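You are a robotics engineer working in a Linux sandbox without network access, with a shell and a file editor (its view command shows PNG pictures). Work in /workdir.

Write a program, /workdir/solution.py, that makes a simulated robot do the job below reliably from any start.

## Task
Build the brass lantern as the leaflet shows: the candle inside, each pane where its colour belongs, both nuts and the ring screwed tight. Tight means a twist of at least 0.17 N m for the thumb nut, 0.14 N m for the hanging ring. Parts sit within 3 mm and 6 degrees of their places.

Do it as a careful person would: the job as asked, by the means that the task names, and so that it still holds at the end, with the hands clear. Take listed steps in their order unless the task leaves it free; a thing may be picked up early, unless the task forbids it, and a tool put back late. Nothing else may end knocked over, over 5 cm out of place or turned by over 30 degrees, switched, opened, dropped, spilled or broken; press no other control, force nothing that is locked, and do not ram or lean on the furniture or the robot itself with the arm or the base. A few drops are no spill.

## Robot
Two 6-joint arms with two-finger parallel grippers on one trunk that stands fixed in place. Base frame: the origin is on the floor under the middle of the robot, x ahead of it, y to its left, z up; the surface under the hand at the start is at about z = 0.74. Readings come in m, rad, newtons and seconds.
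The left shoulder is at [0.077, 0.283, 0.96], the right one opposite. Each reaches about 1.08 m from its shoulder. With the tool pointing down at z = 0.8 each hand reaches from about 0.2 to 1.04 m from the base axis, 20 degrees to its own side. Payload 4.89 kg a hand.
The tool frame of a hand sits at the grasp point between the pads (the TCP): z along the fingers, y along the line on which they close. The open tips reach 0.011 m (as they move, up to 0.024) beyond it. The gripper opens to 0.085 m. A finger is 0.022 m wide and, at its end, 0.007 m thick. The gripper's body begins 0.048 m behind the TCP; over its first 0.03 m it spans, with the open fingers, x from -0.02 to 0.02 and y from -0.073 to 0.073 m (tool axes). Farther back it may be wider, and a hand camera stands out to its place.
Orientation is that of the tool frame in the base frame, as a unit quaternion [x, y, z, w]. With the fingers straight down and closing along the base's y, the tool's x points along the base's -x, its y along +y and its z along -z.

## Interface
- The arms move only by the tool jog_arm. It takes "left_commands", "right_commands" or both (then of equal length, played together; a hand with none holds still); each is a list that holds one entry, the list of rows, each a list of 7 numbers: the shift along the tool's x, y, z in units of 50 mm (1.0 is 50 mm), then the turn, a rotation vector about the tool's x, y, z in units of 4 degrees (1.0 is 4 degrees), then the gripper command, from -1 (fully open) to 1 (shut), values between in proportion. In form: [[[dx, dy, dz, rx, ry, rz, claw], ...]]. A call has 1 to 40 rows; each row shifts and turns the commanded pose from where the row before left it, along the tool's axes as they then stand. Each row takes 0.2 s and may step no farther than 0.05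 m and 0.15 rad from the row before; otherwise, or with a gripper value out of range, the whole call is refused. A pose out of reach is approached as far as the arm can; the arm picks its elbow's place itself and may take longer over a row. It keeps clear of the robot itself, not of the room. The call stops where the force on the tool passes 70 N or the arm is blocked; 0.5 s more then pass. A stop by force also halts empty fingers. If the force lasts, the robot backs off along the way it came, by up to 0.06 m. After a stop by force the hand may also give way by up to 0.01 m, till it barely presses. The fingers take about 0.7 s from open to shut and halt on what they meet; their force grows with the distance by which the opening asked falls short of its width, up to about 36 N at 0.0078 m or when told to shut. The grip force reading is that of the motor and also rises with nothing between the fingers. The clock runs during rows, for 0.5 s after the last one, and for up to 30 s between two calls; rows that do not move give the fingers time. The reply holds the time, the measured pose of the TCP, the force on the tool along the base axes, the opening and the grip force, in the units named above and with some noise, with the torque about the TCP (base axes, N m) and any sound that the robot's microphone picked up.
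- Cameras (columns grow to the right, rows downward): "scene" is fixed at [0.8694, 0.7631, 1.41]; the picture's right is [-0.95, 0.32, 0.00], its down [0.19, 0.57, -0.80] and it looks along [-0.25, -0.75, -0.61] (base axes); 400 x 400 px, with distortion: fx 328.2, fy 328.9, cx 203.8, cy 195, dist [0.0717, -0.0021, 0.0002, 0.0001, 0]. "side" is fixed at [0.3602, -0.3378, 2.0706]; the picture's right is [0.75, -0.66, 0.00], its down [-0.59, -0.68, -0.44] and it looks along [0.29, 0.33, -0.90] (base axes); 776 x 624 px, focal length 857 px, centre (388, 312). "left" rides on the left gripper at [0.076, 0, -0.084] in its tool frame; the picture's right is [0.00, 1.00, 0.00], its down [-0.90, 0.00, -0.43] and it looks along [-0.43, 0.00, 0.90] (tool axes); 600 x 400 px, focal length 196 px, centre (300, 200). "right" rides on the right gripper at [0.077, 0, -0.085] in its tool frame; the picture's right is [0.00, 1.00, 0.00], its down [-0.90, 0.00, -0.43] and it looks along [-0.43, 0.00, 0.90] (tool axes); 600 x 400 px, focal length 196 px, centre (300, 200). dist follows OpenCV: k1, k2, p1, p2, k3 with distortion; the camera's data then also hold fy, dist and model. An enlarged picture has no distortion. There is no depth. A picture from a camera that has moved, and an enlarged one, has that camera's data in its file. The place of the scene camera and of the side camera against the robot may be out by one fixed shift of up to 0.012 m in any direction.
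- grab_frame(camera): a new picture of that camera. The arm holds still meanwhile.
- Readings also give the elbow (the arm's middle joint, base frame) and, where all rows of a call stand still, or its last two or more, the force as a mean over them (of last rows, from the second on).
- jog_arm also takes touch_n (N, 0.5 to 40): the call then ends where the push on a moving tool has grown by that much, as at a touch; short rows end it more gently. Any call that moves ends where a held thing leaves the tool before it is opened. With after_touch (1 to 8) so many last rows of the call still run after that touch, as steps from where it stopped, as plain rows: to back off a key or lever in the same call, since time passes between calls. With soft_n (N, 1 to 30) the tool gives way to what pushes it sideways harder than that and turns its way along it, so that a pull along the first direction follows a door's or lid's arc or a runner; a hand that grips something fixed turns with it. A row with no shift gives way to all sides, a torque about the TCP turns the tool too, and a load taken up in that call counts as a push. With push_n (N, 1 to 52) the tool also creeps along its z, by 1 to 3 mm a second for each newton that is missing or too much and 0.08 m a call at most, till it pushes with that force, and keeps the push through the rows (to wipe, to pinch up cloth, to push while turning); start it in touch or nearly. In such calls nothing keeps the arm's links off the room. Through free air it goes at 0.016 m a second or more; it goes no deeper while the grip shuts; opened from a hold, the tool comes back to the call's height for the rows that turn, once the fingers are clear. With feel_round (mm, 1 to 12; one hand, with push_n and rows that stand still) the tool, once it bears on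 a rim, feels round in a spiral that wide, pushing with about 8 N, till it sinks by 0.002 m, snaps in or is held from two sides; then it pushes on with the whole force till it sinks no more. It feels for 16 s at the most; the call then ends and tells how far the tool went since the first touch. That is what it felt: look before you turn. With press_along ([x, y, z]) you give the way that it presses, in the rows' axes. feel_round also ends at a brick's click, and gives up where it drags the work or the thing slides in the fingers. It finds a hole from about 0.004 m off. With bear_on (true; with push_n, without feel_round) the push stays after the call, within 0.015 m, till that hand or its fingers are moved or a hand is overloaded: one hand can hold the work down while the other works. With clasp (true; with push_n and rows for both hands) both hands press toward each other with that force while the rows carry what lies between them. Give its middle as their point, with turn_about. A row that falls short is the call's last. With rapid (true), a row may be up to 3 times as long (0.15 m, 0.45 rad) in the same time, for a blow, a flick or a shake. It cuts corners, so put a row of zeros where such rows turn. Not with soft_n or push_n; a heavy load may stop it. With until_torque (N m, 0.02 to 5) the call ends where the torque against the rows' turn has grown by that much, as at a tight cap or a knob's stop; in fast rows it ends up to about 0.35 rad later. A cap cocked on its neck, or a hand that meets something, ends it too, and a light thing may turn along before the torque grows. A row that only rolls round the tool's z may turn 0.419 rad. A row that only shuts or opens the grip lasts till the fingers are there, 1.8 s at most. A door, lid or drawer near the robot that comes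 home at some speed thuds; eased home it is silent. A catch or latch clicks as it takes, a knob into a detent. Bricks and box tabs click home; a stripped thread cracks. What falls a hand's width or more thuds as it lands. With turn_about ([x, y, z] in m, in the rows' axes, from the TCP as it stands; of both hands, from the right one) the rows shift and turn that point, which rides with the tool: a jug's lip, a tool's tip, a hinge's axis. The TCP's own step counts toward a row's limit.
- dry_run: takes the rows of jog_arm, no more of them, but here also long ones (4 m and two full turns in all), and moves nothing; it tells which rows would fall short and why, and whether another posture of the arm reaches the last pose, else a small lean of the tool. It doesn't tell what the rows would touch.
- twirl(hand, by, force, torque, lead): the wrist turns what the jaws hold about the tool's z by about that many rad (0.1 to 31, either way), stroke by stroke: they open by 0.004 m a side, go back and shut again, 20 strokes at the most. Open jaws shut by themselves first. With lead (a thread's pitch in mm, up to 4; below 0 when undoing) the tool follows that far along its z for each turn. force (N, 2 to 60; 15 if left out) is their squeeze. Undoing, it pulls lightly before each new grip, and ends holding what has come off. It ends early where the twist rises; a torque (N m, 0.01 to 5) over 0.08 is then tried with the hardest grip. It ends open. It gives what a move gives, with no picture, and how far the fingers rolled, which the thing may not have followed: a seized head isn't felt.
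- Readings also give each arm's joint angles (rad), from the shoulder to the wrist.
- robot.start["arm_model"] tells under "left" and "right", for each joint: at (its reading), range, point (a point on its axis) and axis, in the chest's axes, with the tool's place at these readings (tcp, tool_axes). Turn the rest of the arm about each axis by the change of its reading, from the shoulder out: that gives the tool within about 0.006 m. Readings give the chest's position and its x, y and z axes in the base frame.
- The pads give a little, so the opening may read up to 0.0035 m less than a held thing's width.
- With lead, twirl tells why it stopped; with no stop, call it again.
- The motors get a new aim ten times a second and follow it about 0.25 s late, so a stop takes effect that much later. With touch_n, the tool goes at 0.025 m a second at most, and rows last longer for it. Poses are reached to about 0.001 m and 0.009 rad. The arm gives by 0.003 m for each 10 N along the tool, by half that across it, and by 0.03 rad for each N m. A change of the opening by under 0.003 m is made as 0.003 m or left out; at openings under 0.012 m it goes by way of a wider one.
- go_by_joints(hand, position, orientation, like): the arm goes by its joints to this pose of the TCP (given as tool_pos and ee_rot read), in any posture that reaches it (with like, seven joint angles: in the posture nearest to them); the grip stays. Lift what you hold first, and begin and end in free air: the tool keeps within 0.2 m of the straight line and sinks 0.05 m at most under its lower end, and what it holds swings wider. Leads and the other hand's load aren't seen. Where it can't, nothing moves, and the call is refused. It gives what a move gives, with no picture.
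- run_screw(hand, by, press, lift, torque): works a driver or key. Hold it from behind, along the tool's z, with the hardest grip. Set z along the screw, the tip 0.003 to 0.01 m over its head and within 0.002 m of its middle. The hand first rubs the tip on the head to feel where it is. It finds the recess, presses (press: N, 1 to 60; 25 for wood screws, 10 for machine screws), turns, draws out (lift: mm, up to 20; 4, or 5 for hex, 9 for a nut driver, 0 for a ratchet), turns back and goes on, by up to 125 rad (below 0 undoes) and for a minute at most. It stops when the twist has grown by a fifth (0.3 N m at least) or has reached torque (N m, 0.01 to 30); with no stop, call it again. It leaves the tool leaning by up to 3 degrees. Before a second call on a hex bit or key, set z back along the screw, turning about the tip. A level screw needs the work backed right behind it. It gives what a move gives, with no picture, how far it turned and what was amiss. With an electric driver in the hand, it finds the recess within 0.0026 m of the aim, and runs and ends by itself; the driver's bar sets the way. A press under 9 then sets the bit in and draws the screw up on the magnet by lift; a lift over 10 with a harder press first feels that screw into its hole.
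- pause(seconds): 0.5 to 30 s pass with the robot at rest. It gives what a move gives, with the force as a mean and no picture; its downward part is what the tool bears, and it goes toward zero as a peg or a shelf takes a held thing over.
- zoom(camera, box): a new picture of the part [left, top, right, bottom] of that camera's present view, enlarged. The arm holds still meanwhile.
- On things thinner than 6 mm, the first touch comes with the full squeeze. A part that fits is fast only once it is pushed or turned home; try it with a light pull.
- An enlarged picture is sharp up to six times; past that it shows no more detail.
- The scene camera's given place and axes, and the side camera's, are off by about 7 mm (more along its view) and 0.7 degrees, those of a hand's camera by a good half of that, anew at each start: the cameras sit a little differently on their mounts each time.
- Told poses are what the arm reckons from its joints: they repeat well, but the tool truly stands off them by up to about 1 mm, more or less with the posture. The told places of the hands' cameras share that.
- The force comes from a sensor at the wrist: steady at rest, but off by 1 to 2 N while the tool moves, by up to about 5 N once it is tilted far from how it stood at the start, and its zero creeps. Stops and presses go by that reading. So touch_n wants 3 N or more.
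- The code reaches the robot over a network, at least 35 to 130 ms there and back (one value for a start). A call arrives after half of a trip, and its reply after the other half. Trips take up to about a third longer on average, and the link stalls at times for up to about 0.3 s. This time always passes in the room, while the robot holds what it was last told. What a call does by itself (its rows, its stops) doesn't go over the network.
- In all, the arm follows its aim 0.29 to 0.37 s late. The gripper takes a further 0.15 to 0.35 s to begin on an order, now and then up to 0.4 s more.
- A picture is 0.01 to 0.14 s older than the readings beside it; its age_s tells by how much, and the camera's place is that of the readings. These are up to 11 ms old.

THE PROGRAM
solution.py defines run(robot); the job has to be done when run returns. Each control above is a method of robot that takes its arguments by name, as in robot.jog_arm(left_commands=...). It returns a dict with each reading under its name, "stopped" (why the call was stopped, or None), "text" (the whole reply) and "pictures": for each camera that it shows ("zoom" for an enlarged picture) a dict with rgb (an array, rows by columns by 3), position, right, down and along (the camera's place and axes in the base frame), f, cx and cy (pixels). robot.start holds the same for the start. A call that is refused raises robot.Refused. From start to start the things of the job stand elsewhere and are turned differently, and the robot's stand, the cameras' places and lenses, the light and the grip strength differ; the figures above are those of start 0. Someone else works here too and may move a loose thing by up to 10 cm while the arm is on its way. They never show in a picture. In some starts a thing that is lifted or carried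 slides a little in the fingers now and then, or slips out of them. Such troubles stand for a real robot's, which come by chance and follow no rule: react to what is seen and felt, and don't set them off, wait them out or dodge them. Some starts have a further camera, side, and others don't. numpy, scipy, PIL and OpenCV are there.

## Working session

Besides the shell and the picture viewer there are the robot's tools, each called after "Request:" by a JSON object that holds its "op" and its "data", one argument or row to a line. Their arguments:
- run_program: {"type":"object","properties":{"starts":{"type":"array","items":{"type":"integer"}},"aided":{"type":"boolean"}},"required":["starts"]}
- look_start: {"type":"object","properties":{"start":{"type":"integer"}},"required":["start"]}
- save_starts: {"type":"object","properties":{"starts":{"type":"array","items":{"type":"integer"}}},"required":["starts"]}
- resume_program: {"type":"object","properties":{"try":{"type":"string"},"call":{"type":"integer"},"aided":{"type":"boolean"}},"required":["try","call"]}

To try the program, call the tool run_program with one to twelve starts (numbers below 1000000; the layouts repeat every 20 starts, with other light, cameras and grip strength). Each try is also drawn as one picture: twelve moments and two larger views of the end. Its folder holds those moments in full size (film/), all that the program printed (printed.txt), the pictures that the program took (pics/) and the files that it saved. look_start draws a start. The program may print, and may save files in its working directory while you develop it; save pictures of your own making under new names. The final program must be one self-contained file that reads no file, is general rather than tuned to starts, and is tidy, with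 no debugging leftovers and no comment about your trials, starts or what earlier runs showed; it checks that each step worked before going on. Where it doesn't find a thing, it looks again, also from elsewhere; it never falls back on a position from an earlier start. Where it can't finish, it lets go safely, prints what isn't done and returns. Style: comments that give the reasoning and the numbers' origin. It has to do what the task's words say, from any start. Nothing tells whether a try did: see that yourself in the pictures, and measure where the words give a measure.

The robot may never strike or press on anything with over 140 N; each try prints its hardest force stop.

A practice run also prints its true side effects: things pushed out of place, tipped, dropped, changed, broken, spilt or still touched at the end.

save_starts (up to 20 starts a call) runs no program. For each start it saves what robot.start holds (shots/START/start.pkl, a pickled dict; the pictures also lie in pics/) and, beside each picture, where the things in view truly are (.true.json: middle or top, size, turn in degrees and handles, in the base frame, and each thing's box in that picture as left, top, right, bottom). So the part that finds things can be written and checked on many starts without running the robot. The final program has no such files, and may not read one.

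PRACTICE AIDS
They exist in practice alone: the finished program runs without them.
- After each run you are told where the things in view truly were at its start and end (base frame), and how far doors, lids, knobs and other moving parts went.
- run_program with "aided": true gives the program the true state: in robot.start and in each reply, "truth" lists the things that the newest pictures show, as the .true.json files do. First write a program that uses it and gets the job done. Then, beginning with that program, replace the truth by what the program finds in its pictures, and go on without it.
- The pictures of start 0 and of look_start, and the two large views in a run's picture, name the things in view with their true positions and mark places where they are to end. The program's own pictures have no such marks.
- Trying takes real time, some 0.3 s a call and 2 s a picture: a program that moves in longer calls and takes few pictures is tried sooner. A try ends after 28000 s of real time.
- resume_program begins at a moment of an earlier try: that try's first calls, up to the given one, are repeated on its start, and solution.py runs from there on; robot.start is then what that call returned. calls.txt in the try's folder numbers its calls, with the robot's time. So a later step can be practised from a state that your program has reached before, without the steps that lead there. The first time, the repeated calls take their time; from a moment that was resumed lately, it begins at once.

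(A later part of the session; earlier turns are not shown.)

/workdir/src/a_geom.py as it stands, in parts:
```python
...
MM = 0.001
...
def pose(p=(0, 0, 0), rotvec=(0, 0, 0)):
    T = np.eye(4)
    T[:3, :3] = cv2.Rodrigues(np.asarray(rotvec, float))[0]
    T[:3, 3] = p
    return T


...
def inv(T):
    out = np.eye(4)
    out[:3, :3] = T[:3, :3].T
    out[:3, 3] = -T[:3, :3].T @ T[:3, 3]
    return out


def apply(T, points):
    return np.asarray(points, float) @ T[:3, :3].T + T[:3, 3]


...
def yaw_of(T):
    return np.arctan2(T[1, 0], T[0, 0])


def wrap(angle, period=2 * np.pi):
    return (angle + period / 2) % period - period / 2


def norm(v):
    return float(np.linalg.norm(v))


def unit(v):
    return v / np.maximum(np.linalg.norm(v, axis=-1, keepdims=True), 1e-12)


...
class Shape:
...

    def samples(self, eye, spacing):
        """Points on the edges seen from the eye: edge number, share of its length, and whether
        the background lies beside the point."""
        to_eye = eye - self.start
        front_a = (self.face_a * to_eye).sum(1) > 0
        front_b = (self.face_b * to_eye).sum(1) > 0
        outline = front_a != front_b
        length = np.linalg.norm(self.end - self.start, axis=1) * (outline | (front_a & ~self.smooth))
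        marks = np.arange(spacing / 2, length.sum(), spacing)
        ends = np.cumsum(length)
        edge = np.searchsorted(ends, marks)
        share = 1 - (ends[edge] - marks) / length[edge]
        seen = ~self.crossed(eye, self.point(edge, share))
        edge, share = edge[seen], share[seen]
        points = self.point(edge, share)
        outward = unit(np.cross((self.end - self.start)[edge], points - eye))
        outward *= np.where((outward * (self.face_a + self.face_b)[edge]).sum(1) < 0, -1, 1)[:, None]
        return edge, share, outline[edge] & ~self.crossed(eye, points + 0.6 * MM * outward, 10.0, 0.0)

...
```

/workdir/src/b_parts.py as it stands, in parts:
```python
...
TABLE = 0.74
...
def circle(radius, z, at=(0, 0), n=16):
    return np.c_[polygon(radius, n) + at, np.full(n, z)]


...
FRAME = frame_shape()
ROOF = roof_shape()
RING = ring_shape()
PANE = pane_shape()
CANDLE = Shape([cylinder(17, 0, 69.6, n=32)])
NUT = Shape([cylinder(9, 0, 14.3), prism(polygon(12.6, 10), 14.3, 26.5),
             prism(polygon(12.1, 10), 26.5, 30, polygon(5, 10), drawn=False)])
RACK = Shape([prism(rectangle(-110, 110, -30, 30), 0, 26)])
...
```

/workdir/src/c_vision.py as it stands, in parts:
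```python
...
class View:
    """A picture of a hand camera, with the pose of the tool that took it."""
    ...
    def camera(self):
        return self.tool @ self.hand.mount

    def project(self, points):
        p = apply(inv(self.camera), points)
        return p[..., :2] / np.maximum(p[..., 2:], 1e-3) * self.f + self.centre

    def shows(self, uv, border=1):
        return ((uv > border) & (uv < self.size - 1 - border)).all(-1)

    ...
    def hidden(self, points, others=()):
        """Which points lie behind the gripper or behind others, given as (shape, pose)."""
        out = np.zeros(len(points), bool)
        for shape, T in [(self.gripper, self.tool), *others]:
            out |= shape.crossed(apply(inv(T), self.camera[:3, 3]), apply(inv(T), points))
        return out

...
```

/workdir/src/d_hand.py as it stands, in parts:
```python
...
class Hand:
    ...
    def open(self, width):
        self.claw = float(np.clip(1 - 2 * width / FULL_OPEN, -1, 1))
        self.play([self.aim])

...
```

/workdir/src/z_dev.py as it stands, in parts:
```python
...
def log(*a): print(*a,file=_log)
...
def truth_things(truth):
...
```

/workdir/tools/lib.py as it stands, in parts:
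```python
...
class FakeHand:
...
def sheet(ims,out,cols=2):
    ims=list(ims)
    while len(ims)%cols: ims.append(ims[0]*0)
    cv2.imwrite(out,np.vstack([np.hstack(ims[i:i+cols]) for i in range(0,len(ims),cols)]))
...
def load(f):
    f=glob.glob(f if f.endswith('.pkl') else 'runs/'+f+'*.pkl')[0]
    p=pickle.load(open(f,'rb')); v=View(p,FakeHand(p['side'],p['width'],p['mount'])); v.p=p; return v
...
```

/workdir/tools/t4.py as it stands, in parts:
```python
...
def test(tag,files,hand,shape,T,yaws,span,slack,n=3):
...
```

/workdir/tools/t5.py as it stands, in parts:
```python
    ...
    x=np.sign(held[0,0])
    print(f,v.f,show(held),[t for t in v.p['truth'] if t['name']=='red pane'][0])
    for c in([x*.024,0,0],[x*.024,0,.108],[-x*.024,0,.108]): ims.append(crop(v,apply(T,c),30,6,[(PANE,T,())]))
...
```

View /workdir/v/a.png

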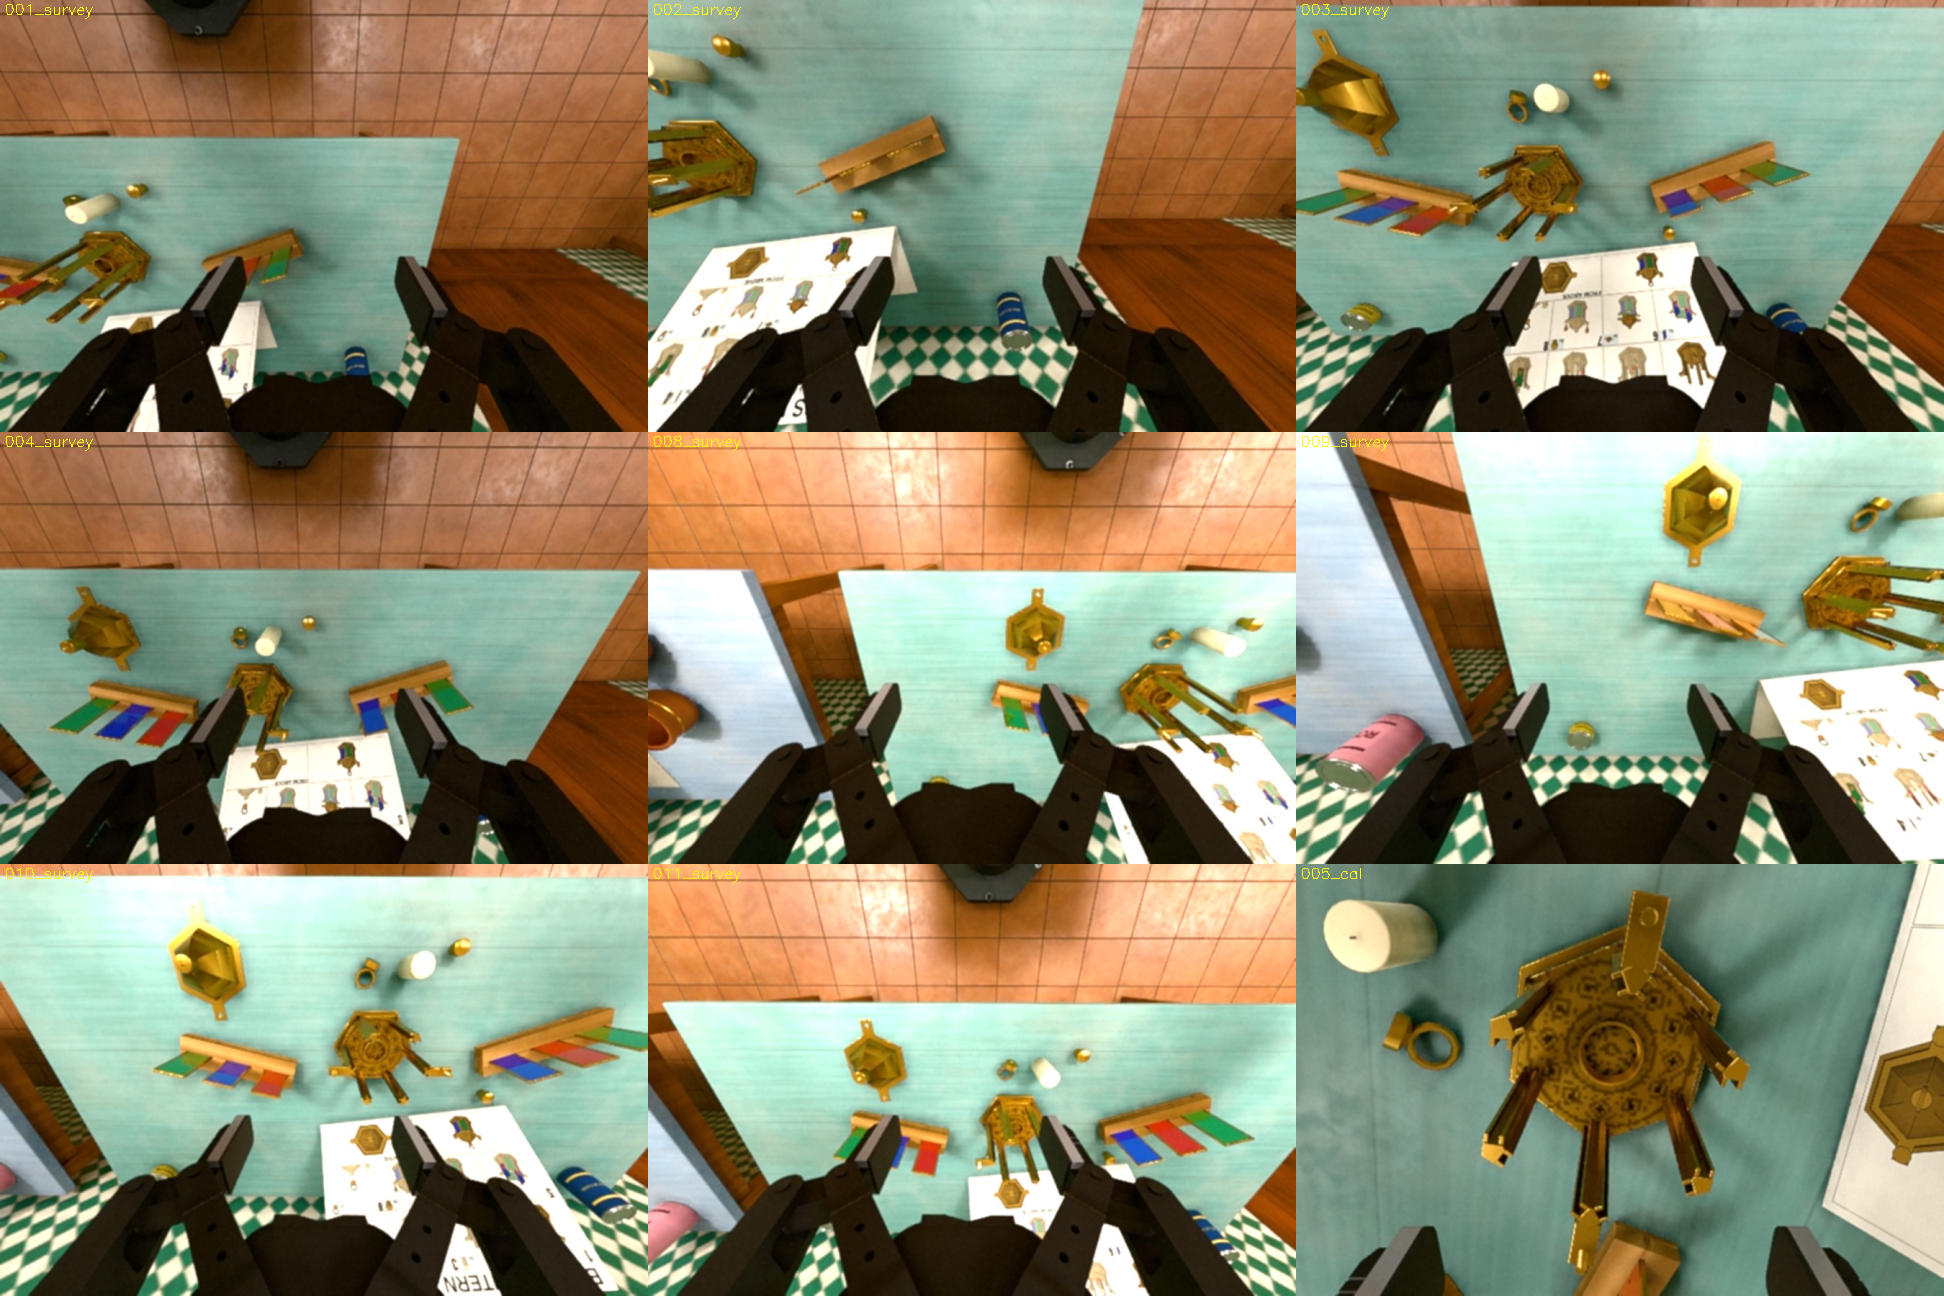

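View /workdir/v/b.png

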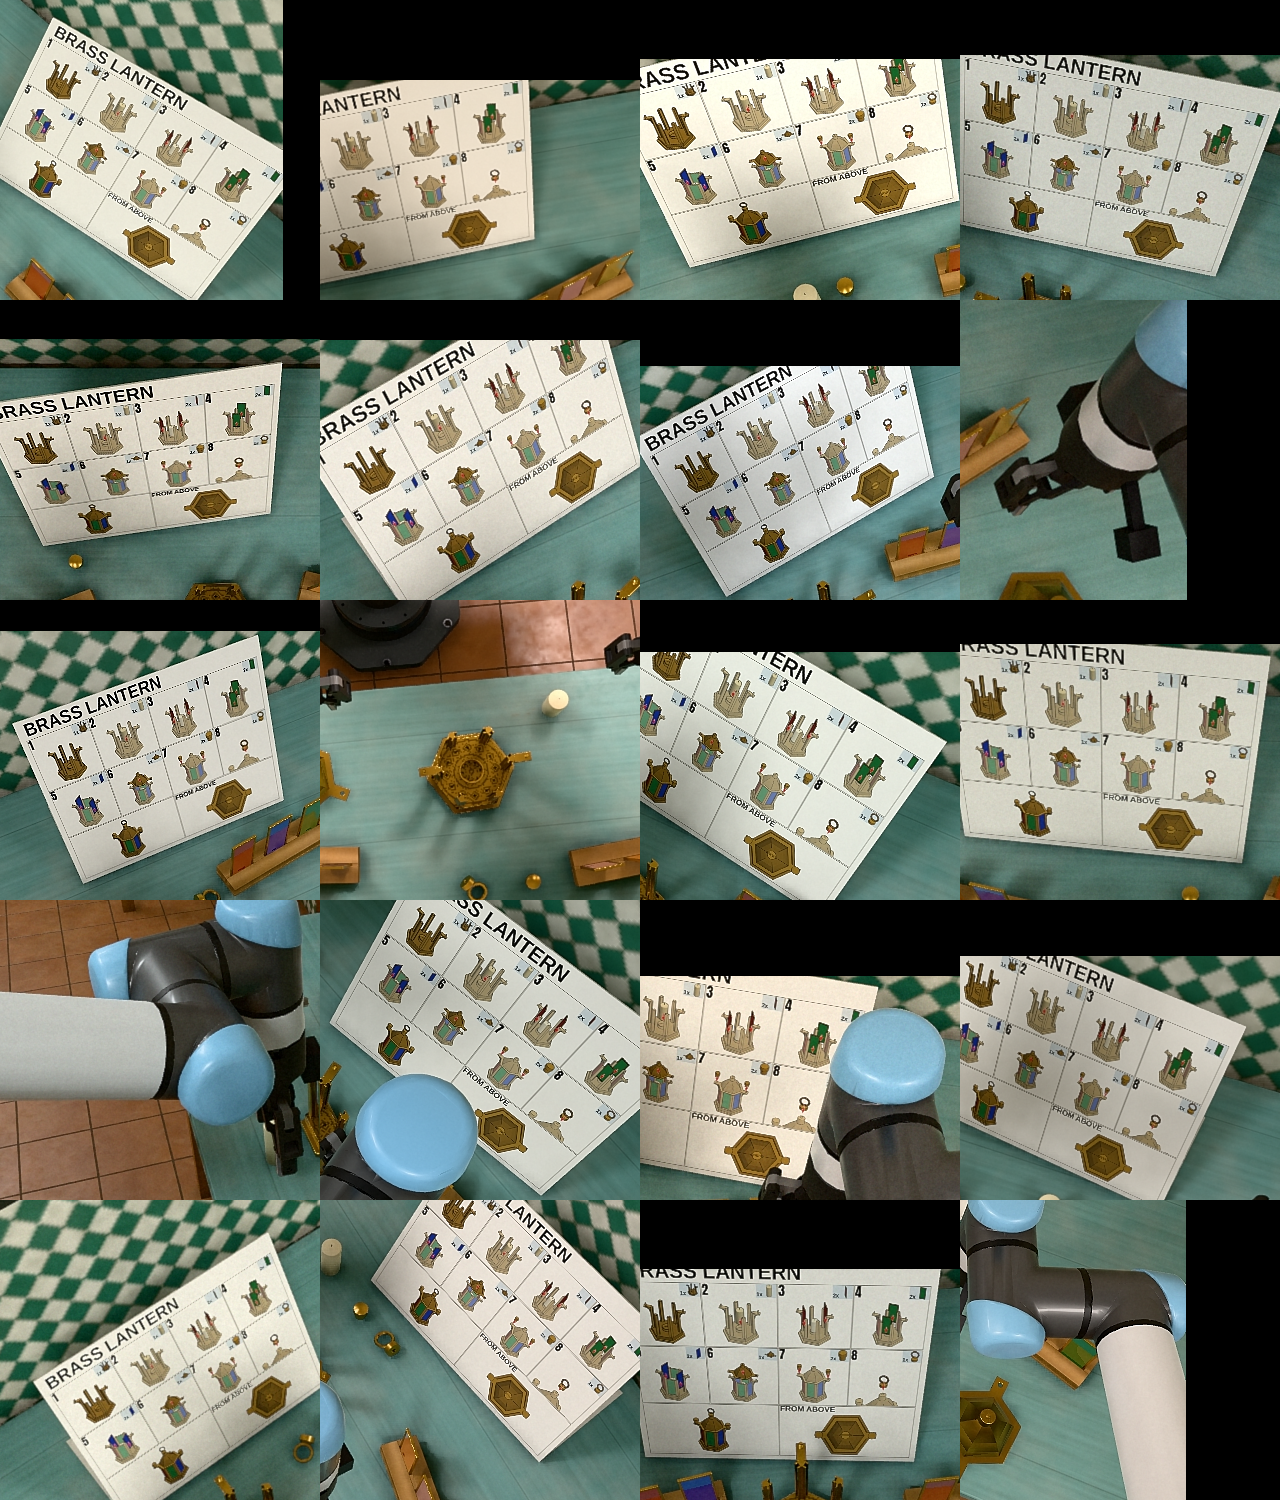

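```bash
cd /workdir; cat >> tools/lib.py <<'E'
def rundir(s): return sorted(glob.glob(f'/workdir/runs/01[01]_start{s}'))[0]
def load_all(s):
    hands={k:FakeHand(k) for k in('left','right')}; out={'survey':[],'cal':[]}; truth={}
    for f in sorted(glob.glob(rundir(s)+'/*.pkl')):
        p=pickle.load(open(f,'rb')); v=View(p,hands[p['side']]); v.p=p; out[f.split('_')[-1][:-4]].append(v)
        for t in p['truth']: truth[(t['name'],tuple(t['centre']))]=t
    return hands,out['survey'],out['cal'],list(truth.values())
exec(open('/workdir/src/z_dev.py').read().split('def truth_things')[1].join(['def truth_things','']))
E
cat > /tmp/t.py <<'E'
exec(open('/workdir/tools/lib.py').read())
import matplotlib
E
python3 /tmp/t.py 2>&1 | tail -1
cat > /tmp/t.py <<'E'
exec(open('/workdir/tools/lib.py').read())
def hues(im):
    l=np.log(im+12); return np.dstack([l[...,0]-l[...,1],l[...,2]-l[...,1]])
im=np.full((900,900,3),255,np.uint8)
cols=dict(frame=(0,160,200),roof=(0,200,255),rack=(30,70,140),candle=(200,0,200),nut=(0,120,120),table=(200,200,0),leaf=(120,120,120))
cols.update({'red pane':(0,0,255),'green pane':(0,170,0),'blue pane':(255,0,0)})
rng=np.random.default_rng(0); st={}
for s in range(20,40):
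    hands,S,C,tr=load_all(s); W=truth_things(tr)
    for v in S:
        h=hues(v.image); oth=[(sh,T) for n,sh,T in W]
        P=np.c_[rng.uniform(.58,.9,600),rng.uniform(-.4,.5,600),np.full(600,TABLE)]; uv=v.project(P); k=v.shows(uv)&~v.hidden(P); u=np.rint(uv[k]).astype(int); tab=np.median(h[u[:,1],u[:,0]],0)
        st.setdefault('tab',[]).append(tab)
        k&=~v.hidden(P,oth); items=[('table',P[k][:30])]
        for n,sh,T in W:
            loc={'frame':[[20,0,24],[-30,10,24]],'roof':[[0,25,35],[0,-25,35],[30,0,40]],'rack':[[40,20,26],[-40,-20,26]],'candle':[[0,5,69.6],[0,0,40]],'nut':[[0,0,20]],'ring':None}.get(n,[[0,0,70],[5,0,90],[-5,0,50]])
            if loc is None: continue
            P=apply(T,np.array(loc)*MM); k=v.shows(v.project(P))&~v.hidden(P,[(a,b) for a,b in oth if b is not T])
            if 'pane' in n and abs(unit(P[0]-v.camera[:3,3])@T[:3,1])<.3: continue
            items.append((n,P[k]))
        for n,P in items:
            for u in np.rint(v.project(P)).astype(int):
                d=h[u[1],u[0]]-tab; st.setdefault(n,[]).append(d); cv2.circle(im,(int(300+d[0]*250),int(400-d[1]*250)),1,cols[n],-1)
for k in np.arange(-2,2.6,.5): cv2.line(im,(int(300+k*250),0),(int(300+k*250),900),(220,220,220)); cv2.line(im,(0,int(400-k*250)),(900,int(400-k*250)),(220,220,220)); cv2.putText(im,str(k),(int(300+k*250),12),0,.4,0); cv2.putText(im,str(k),(0,int(400-k*250)),0,.4,0)
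cv2.imwrite('v/a.png',im)
for n,d in st.items(): print(n,np.percentile(d,[2,10,50,90,98],axis=0).T)
E
python3 /tmp/t.py
```

```text
ModuleNotFoundError: No module named 'matplotlib'
tab [[-0.29 -0.27 -0.23 -0.19 -0.16]
 [-0.15 -0.11 -0.08 -0.05 -0.02]]
table [[-0.11 -0.07 -0.02  0.07  0.33]
 [-0.4  -0.03  0.01  0.02  0.03]]
frame [[ 0.26  0.3   0.57  0.68  0.78]
 [-1.7  -1.6  -1.41 -1.05 -0.81]]
green pane [[-1.37 -1.23 -0.66  0.14  0.34]
 [-1.35 -1.2  -0.46 -0.24 -0.13]]
red pane [[ 0.5   0.65  1.07  1.44  1.54]
 [-1.36 -1.17 -0.17 -0.03  0.  ]]
blue pane [[-0.79 -0.66 -0.15  0.59  0.67]
 [ 0.01  0.3   0.73  0.98  1.27]]
candle [[ 0.21  0.25  0.29  0.32  0.33]
 [-0.26 -0.19 -0.14 -0.11 -0.06]]
nut [[ 0.2   0.33  0.49  0.55  0.57]
 [-1.74 -1.66 -1.27 -0.45 -0.21]]
rack [[ 0.45  0.51  0.55  0.59  0.61]
 [-1.06 -0.91 -0.66 -0.48 -0.24]]
roof [[ 0.04  0.29  0.46  0.54  0.57]
 [-1.71 -1.62 -1.37 -0.75 -0.02]]
```

View /workdir/v/a.png

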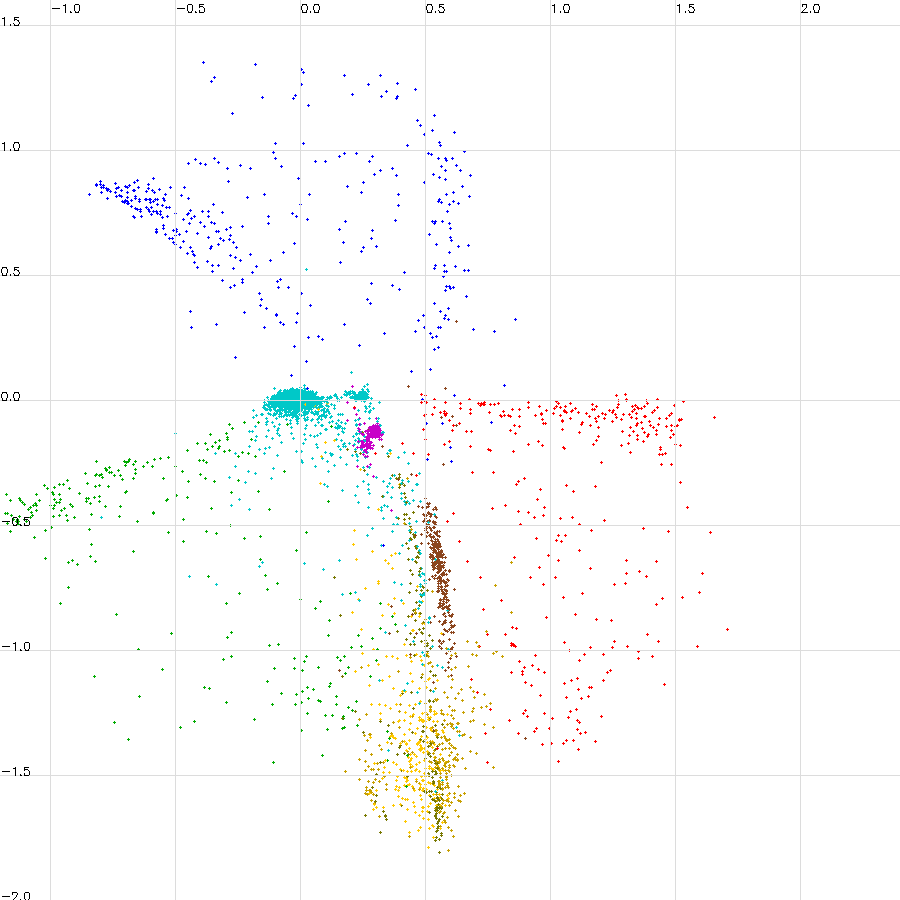

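```bash
cd /workdir; cat > src/e_survey.py <<'E'


# ---------------------------------------------------------------- a plan of the table

CELL = 3 * MM
PLAN = np.stack(np.meshgrid(np.arange(0.3, 1.14, CELL), np.arange(-0.72, 0.84, CELL), indexing="ij"), -1)


class Survey:
    """Wide pictures from several places. Where none of them shows bare table, something stands."""

    def __init__(self, views):
        self.views = views
        self.layers = []
        rows, columns = np.mgrid[2:400:4, 2:600:4]
        for view in views:
            log = np.log(view.image + 12)
            rays = np.c_[(np.c_[columns.ravel(), rows.ravel()] - view.centre) / view.f, np.ones(rows.size)]
            fingers = view.hidden(apply(view.camera, 0.25 * rays)).reshape(rows.shape).astype("u1")
            fingers = cv2.resize(cv2.dilate(fingers, np.ones((7, 7))), (600, 400))
            self.layers.append(np.dstack([log[..., 0] - log[..., 1], log[..., 2] - log[..., 1], 1 - fingers]).astype("f4"))
        # Each camera has its own colour cast, so hues count from the commonest one: the table's.
        level = self.level(0)[:, (PLAN[..., 0] > 0.55) & (PLAN[..., 0] < 0.9) & (abs(PLAN[..., 1]) < 0.5)]
        for view, layer in zip(views, self.layers):
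            same = level[[v.hand is view.hand for v in views]]
            layer[..., :2] -= np.median(same[same[..., 2] > 0.99][:, :2], axis=0)

    def level(self, height):
        """For each picture and each cell of the plan, this high over the table: the red and the blue
        hue, and whether the picture shows the place."""
        corners = PLAN[[0, 0, -1, -1], [0, -1, -1, 0]]
        out = []
        for view, layer in zip(self.views, self.layers):
            to_base = np.array([[0, CELL, PLAN[0, 0, 0]], [CELL, 0, PLAN[0, 0, 1]], [0, 0, TABLE + height], [0, 0, 1]])
            lens = np.array([[view.f, 0, view.centre[0]], [0, view.f, view.centre[1]], [0, 0, 1]])
            out.append(cv2.warpPerspective(layer, lens @ inv(view.camera)[:3] @ to_base, PLAN.shape[1::-1],
                                           flags=cv2.INTER_LINEAR | cv2.WARP_INVERSE_MAP))
        return np.array(out)

    def share(self, height, test):
        """The share of the pictures in which each cell's hues pass the test."""
        red, blue, shown = np.moveaxis(self.level(height), -1, 0)
        shown = shown > 0.99
        return (test(red, blue) & shown).sum(0) / np.maximum(shown.sum(0), 1)


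def bare(red, blue):
    return np.hypot(red / 0.17, blue / 0.09) < 1
E
cat > /tmp/t.py <<'E'
exec(open('/workdir/tools/lib.py').read())
ims=[]
for s in (24,28,33,37):
    hands,S,C,tr=load_all(s); t=time.time(); sv=Survey(S); t1=time.time()
    a=sv.share(.008,lambda r,b:~bare(r,b)); t2=time.time(); w=sv.share(.008,lambda r,b:(b<-.3)&(r>.15)); c=sv.share(.06,lambda r,b:~bare(r,b)); print(t1-t,t2-t1)
    ims+=[(np.dstack([a,a,a])*255).astype('u1')[::-1,::-1],(np.dstack([a>.8,c>.8,w>.7])*255).astype('u1')[::-1,::-1]]
sheet(ims,'v/a.png',2)
E
python3 /tmp/t.py
```

```text
0.3004179000854492 0.03559136390686035
0.3034200668334961 0.029319047927856445
0.29859185218811035 0.024910926818847656
0.28109216690063477 0.04001426696777344
```

View /workdir/v/a.png

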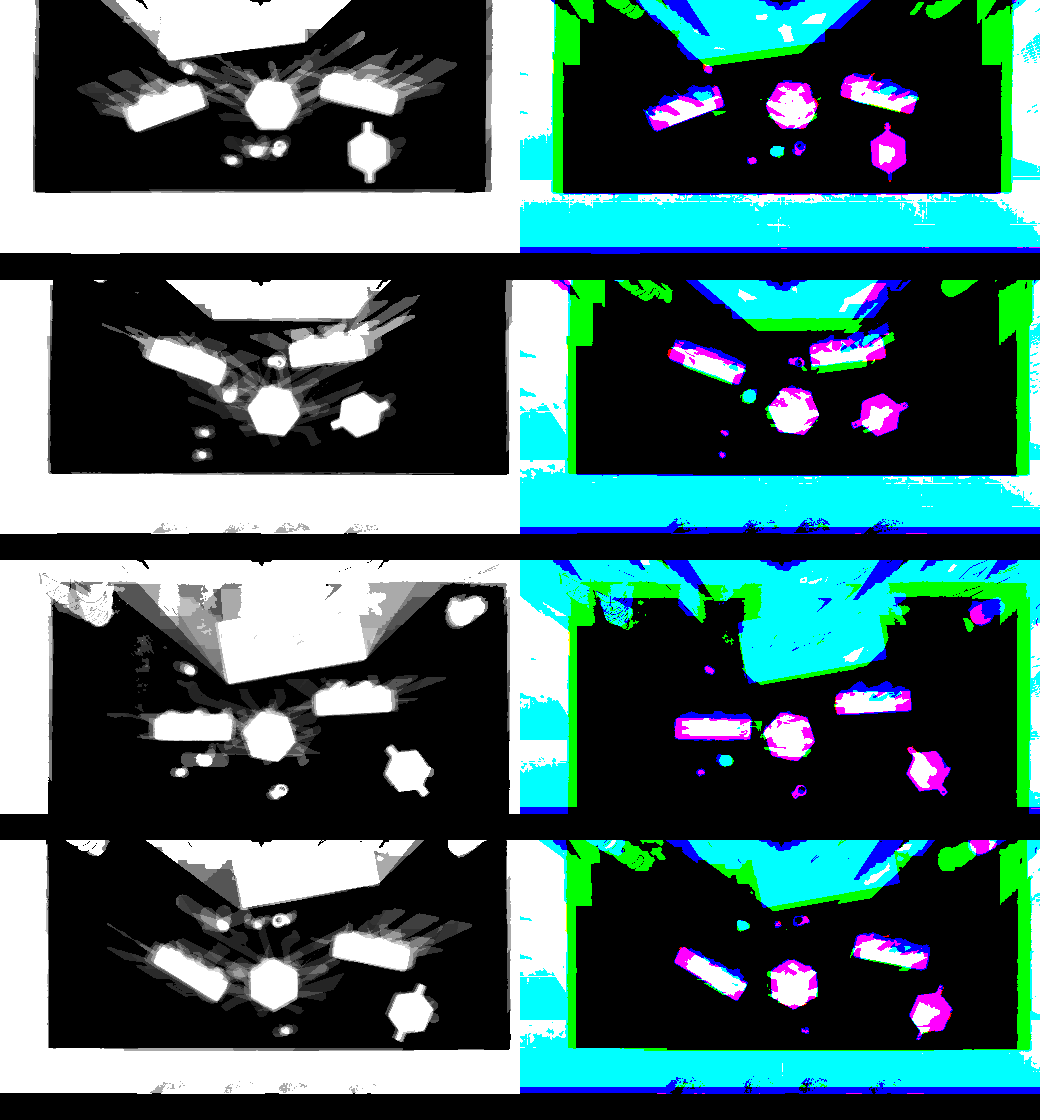

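```bash
cd /workdir; python3 - <<'E'
s=open('src/a_geom.py').read()
s=s.replace('''    def samples(self, eye, spacing):''','''    def holds(self, points, margin=0.0):
        """Which of the points lie within."""
        return np.any([(points @ s.normals.T <= s.offsets + margin).all(-1) for s in self.solids], axis=0)

    def samples(self, eye, spacing):''')
open('src/a_geom.py','w').write(s)
E
cat > /tmp/t.py <<'E'
exec(open('/workdir/tools/lib.py').read())
def lying(h,deg,zc): return pose((0,0,h*MM),(np.radians(deg),0,0))@pose((0,0,-zc*MM))
I=np.eye(4)
H={'frame':(FRAME,I,180,(12,132)),'roof':(ROOF,I,180,(2,30)),'rack':(RACK,I,180,(20,)),'candle':(CANDLE,I,1,(12,58)),'nut':(NUT,I,1,(12,20)),'ring':(RING,lying(8,105.6,24),360,(7,12)),
 'ringU':(RING,I,180,(5,30)),'nutL':(NUT,lying(12,90,15),360,(12,)),'candleL':(CANDLE,lying(17,90,35),180,(17,)),'paneL':(PANE,lying(2,90,54),180,(2,))}
def scoremap(sv,shape,rest,period,heights,cache):
    c=apply(rest,shape.corners); r=np.linalg.norm(c[:,:2],axis=1).max(); n=int(r/CELL)+6
    g=np.stack(np.meshgrid(*[np.arange(-n,n+1)*CELL]*2,indexing='ij'),-1)
    yaws=np.arange(0,np.radians(period),max(np.radians(5),6*MM/r)); maps=[]
    ks=[]
    for h in heights:
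        if h not in cache: cache[h]=np.clip(2*sv.share(h*MM,lambda r,b:~bare(r,b))-1,0,1).astype('f4')
        inside=shape.holds(apply(inv(rest),np.dstack([g,np.full(g.shape[:2],h*MM)]))).astype('f4')
        d=cv2.distanceTransform((inside==0).astype('u1'),cv2.DIST_L2,3); rim=((d>1.5)&(d<4.5)).astype('f4')
        ks.append(inside/inside.sum()-rim/rim.sum())
    for a in yaws:
        M=cv2.getRotationMatrix2D((n,n),np.degrees(a),1)
        maps.append(sum(cv2.filter2D(cache[h],-1,cv2.warpAffine(k,M,k.shape)) for h,k in zip(heights,ks))/len(heights))
    maps=np.array(maps); return maps.max(0),yaws[maps.argmax(0)]
for s in range(20,40):
    hands,S,C,tr=load_all(s); W=truth_things(tr); sv=Survey(S); cache={}; t=time.time()
    maps={k:scoremap(sv,*v,cache) for k,v in H.items()}; line=f'{s} {time.time()-t:.1f}s '
    far=np.ones(PLAN.shape[:2],bool); fb=far.copy()
    for n,sh,T in W:
        if 'pane' in n: continue
        c=apply(T,sh.middle); d=np.linalg.norm(PLAN-c[:2],axis=2); near=d<.012; 
        sc={k:m[0][near].max() for k,m in maps.items()}; i=np.argmax(np.where(near,maps[n][0],-1)); yaw=maps[n][1].ravel()[i]
        o=max((k for k in sc if k!=n),key=sc.get); line+=f'{n} {sc[n]:.2f}({o} {sc[o]:.2f}) '+(f'y{np.degrees(wrap(yaw-yaw_of(T),np.radians(H[n][2]))):.0f} ' if H[n][2]>1 else '')
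        far&=d>{'frame':.085,'roof':.1,'rack':.125}.get(n,.03)
    far&=(PLAN[...,0]<1.0)&(PLAN[...,0]>.42)&(abs(PLAN[...,1])<.65)
    print(line,'| false',{k:round(float(m[0][far].max()),2) for k,m in maps.items() if m[0][far].max()>.45})
E
python3 /tmp/t.py
```

```text
20 2.9s frame 0.61(roof 0.29) y1 candle 0.81(nutL 0.86) roof 0.62(frame 0.41) y0 nut 0.88(nutL 0.70) nut 0.89(nutL 0.70) ring 0.71(nutL 0.68) y6 rack 0.51(paneL 0.34) y4 rack 0.60(paneL 0.35) y1  | false {'nut': 0.49, 'ring': 0.5, 'nutL': 0.51, 'candleL': 0.46}
21 2.8s frame 0.52(roof 0.30) y1 candle 0.84(nutL 0.72) roof 0.62(paneL 0.43) y1 nut 0.88(nutL 0.81) nut 0.87(nutL 0.82) ring 0.62(nut 0.63) y2 rack 0.63(paneL 0.35) y-1 rack 0.67(roof 0.37) y3  | false {'rack': 0.5, 'nut': 0.54, 'ring': 0.48, 'nutL': 0.47, 'candleL': 0.47, 'paneL': 0.46}
22 2.8s frame 0.49(roof 0.29) y2 candle 0.79(nutL 0.71) roof 0.55(paneL 0.48) y-2 nut 0.74(nutL 0.75) nut 0.88(nutL 0.63) ring 0.63(nut 0.68) y-7 rack 0.75(roof 0.37) y0 rack 0.54(paneL 0.37) y0  | false {'rack': 0.46, 'nut': 0.48, 'nutL': 0.51, 'candleL': 0.47, 'paneL': 0.49}
23 2.8s frame 0.53(rack 0.29) y1 candle 0.78(nutL 0.76) roof 0.59(paneL 0.43) y-1 nut 0.79(nutL 0.80) nut 0.80(nutL 0.74) ring 0.59(nut 0.72) y-13 rack 0.69(roof 0.39) y-3 rack 0.67(roof 0.41) y3  | false {'ring': 0.47, 'nutL': 0.49, 'paneL': 0.51}
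24 2.7s frame 0.49(roof 0.30) y0 candle 0.83(nutL 0.77) roof 0.70(paneL 0.47) y-3 nut 0.84(nutL 0.83) nut 0.75(nutL 0.86) ring 0.69(nutL 0.77) y-5 rack 0.59(paneL 0.34) y-1 rack 0.54(paneL 0.34) y4  | false {}
25 2.6s frame 0.58(roof 0.30) y0 candle 0.85(nutL 0.81) roof 0.60(paneL 0.45) y2 nut 0.82(nutL 0.79) nut 0.84(nutL 0.78) ring 0.63(nutL 0.74) y1 rack 0.78(roof 0.39) y0 rack 0.69(roof 0.40) y-1  | false {'rack': 0.64, 'ring': 0.47, 'nutL': 0.5, 'candleL': 0.45, 'paneL': 0.48}
26 2.7s frame 0.51(roof 0.30) y1 candle 0.88(nutL 0.76) roof 0.60(paneL 0.45) y-0 nut 0.91(nutL 0.68) nut 0.86(nutL 0.84) ring 0.77(ringU 0.53) y4 rack 0.70(roof 0.39) y-2 rack 0.71(roof 0.37) y0  | false {'rack': 0.47, 'ring': 0.56, 'nutL': 0.52, 'candleL': 0.46, 'paneL': 0.48}
27 2.7s frame 0.54(rack 0.30) y-2 candle 0.87(nutL 0.74) roof 0.58(paneL 0.41) y3 nut 0.79(nutL 0.83) nut 0.87(nutL 0.78) ring 0.75(nutL 0.65) y3 rack 0.67(roof 0.36) y-2 rack 0.74(roof 0.43) y1  | false {'rack': 0.46, 'nut': 0.5, 'ring': 0.55, 'nutL': 0.52, 'candleL': 0.46, 'paneL': 0.46}
28 2.7s frame 0.54(roof 0.29) y2 candle 0.76(nutL 0.72) roof 0.57(frame 0.41) y-2 nut 0.88(nutL 0.69) nut 0.90(nutL 0.67) ring 0.58(nutL 0.69) y1 rack 0.63(roof 0.38) y1 rack 0.51(paneL 0.31) y-2  | false {'nut': 0.61, 'ringU': 0.57, 'nutL': 0.56}
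29 2.7s frame 0.57(roof 0.28) y2 candle 0.76(nutL 0.78) roof 0.58(frame 0.43) y0 nut 0.81(nutL 0.75) nut 0.76(nutL 0.69) ring 0.61(nutL 0.78) y6 rack 0.60(paneL 0.40) y0 rack 0.57(paneL 0.35) y0  | false {'rack': 0.46, 'nut': 0.46, 'ring': 0.47, 'ringU': 0.46, 'nutL': 0.49, 'candleL': 0.47, 'paneL': 0.46}
30 2.8s frame 0.48(roof 0.28) y2 candle 0.90(nutL 0.82) roof 0.61(frame 0.42) y-2 nut 0.86(nutL 0.85) nut 0.84(nutL 0.87) ring 0.80(nutL 0.65) y-1 rack 0.69(roof 0.38) y2 rack 0.60(paneL 0.35) y1  | false {'ring': 0.56}
31 2.8s frame 0.47(roof 0.31) y0 candle 0.72(nutL 0.73) roof 0.63(paneL 0.49) y-1 nut 0.79(nutL 0.76) nut 0.80(nutL 0.59) ring 0.59(nutL 0.64) y11 rack 0.58(paneL 0.37) y1 rack 0.53(paneL 0.34) y1  | false {'nut': 0.48, 'ring': 0.5, 'nutL': 0.47, 'candleL': 0.48, 'paneL': 0.48}
32 2.7s frame 0.52(roof 0.30) y-2 candle 0.81(nutL 0.79) roof 0.58(frame 0.43) y1 nut 0.87(nutL 0.77) nut 0.88(nutL 0.73) ring 0.72(nutL 0.59) y-1 rack 0.66(roof 0.41) y-1 rack 0.72(roof 0.40) y-1  | false {'rack': 0.51, 'ring': 0.5, 'nutL': 0.45, 'paneL': 0.48}
33 2.7s frame 0.55(roof 0.29) y2 candle 0.79(nutL 0.69) roof 0.61(frame 0.44) y-2 nut 0.86(nutL 0.83) nut 0.81(nutL 0.90) ring 0.69(nutL 0.75) y1 rack 0.70(roof 0.40) y1 rack 0.66(roof 0.36) y2  | false {'roof': 0.57, 'rack': 0.47, 'nut': 0.48, 'ring': 0.47, 'nutL': 0.52, 'candleL': 0.54, 'paneL': 0.74}
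34 2.6s frame 0.47(roof 0.30) y1 candle 0.79(nutL 0.82) roof 0.54(paneL 0.43) y-1 nut 0.78(nutL 0.72) nut 0.88(nutL 0.61) ring 0.59(nut 0.73) y2 rack 0.58(paneL 0.35) y-1 rack 0.55(paneL 0.37) y-2  | false {'rack': 0.47, 'nut': 0.47, 'ring': 0.47, 'nutL': 0.47, 'candleL': 0.5}
35 2.7s frame 0.58(roof 0.28) y0 candle 0.82(nutL 0.73) roof 0.58(frame 0.41) y2 nut 0.88(nutL 0.85) nut 0.85(nutL 0.86) ring 0.78(nutL 0.69) y-2 rack 0.70(roof 0.38) y-1 rack 0.66(roof 0.40) y-2  | false {'rack': 0.46, 'ring': 0.53, 'nutL': 0.47, 'paneL': 0.48}
36 2.7s frame 0.47(roof 0.30) y0 candle 0.79(nutL 0.70) roof 0.63(paneL 0.41) y2 nut 0.84(nutL 0.74) nut 0.81(nutL 0.76) ring 0.54(nutL 0.63) y11 rack 0.53(paneL 0.37) y0 rack 0.60(paneL 0.34) y1  | false {'rack': 0.46, 'paneL': 0.48}
37 3.0s frame 0.53(roof 0.28) y0 candle 0.78(nutL 0.80) roof 0.62(frame 0.44) y-1 nut 0.85(nutL 0.62) nut 0.85(nutL 0.70) ring 0.66(nutL 0.72) y6 rack 0.72(candleL 0.39) y2 rack 0.62(roof 0.35) y1  | false {'nut': 0.48, 'ring': 0.49, 'nutL': 0.47, 'candleL': 0.45, 'paneL': 0.49}
38 2.9s frame 0.44(roof 0.33) y2 candle 0.82(nutL 0.88) roof 0.54(paneL 0.46) y-1 nut 0.86(nutL 0.65) nut 0.87(nutL 0.58) ring 0.55(nutL 0.62) y14 rack 0.53(paneL 0.32) y0 rack 0.64(paneL 0.36) y3  | false {'rack': 0.46, 'ring': 0.49, 'candleL': 0.45}
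39 2.8s frame 0.51(roof 0.27) y0 candle 0.79(nutL 0.71) roof 0.56(frame 0.44) y2 nut 0.88(nutL 0.73) nut 0.86(nutL 0.77) ring 0.69(nutL 0.72) y-6 rack 0.67(roof 0.37) y-2 rack 0.62(roof 0.38) y3  | false {'roof': 0.54, 'rack': 0.47, 'nut': 0.5, 'ring': 0.51, 'nutL': 0.51, 'candleL': 0.54, 'paneL': 0.7}
```

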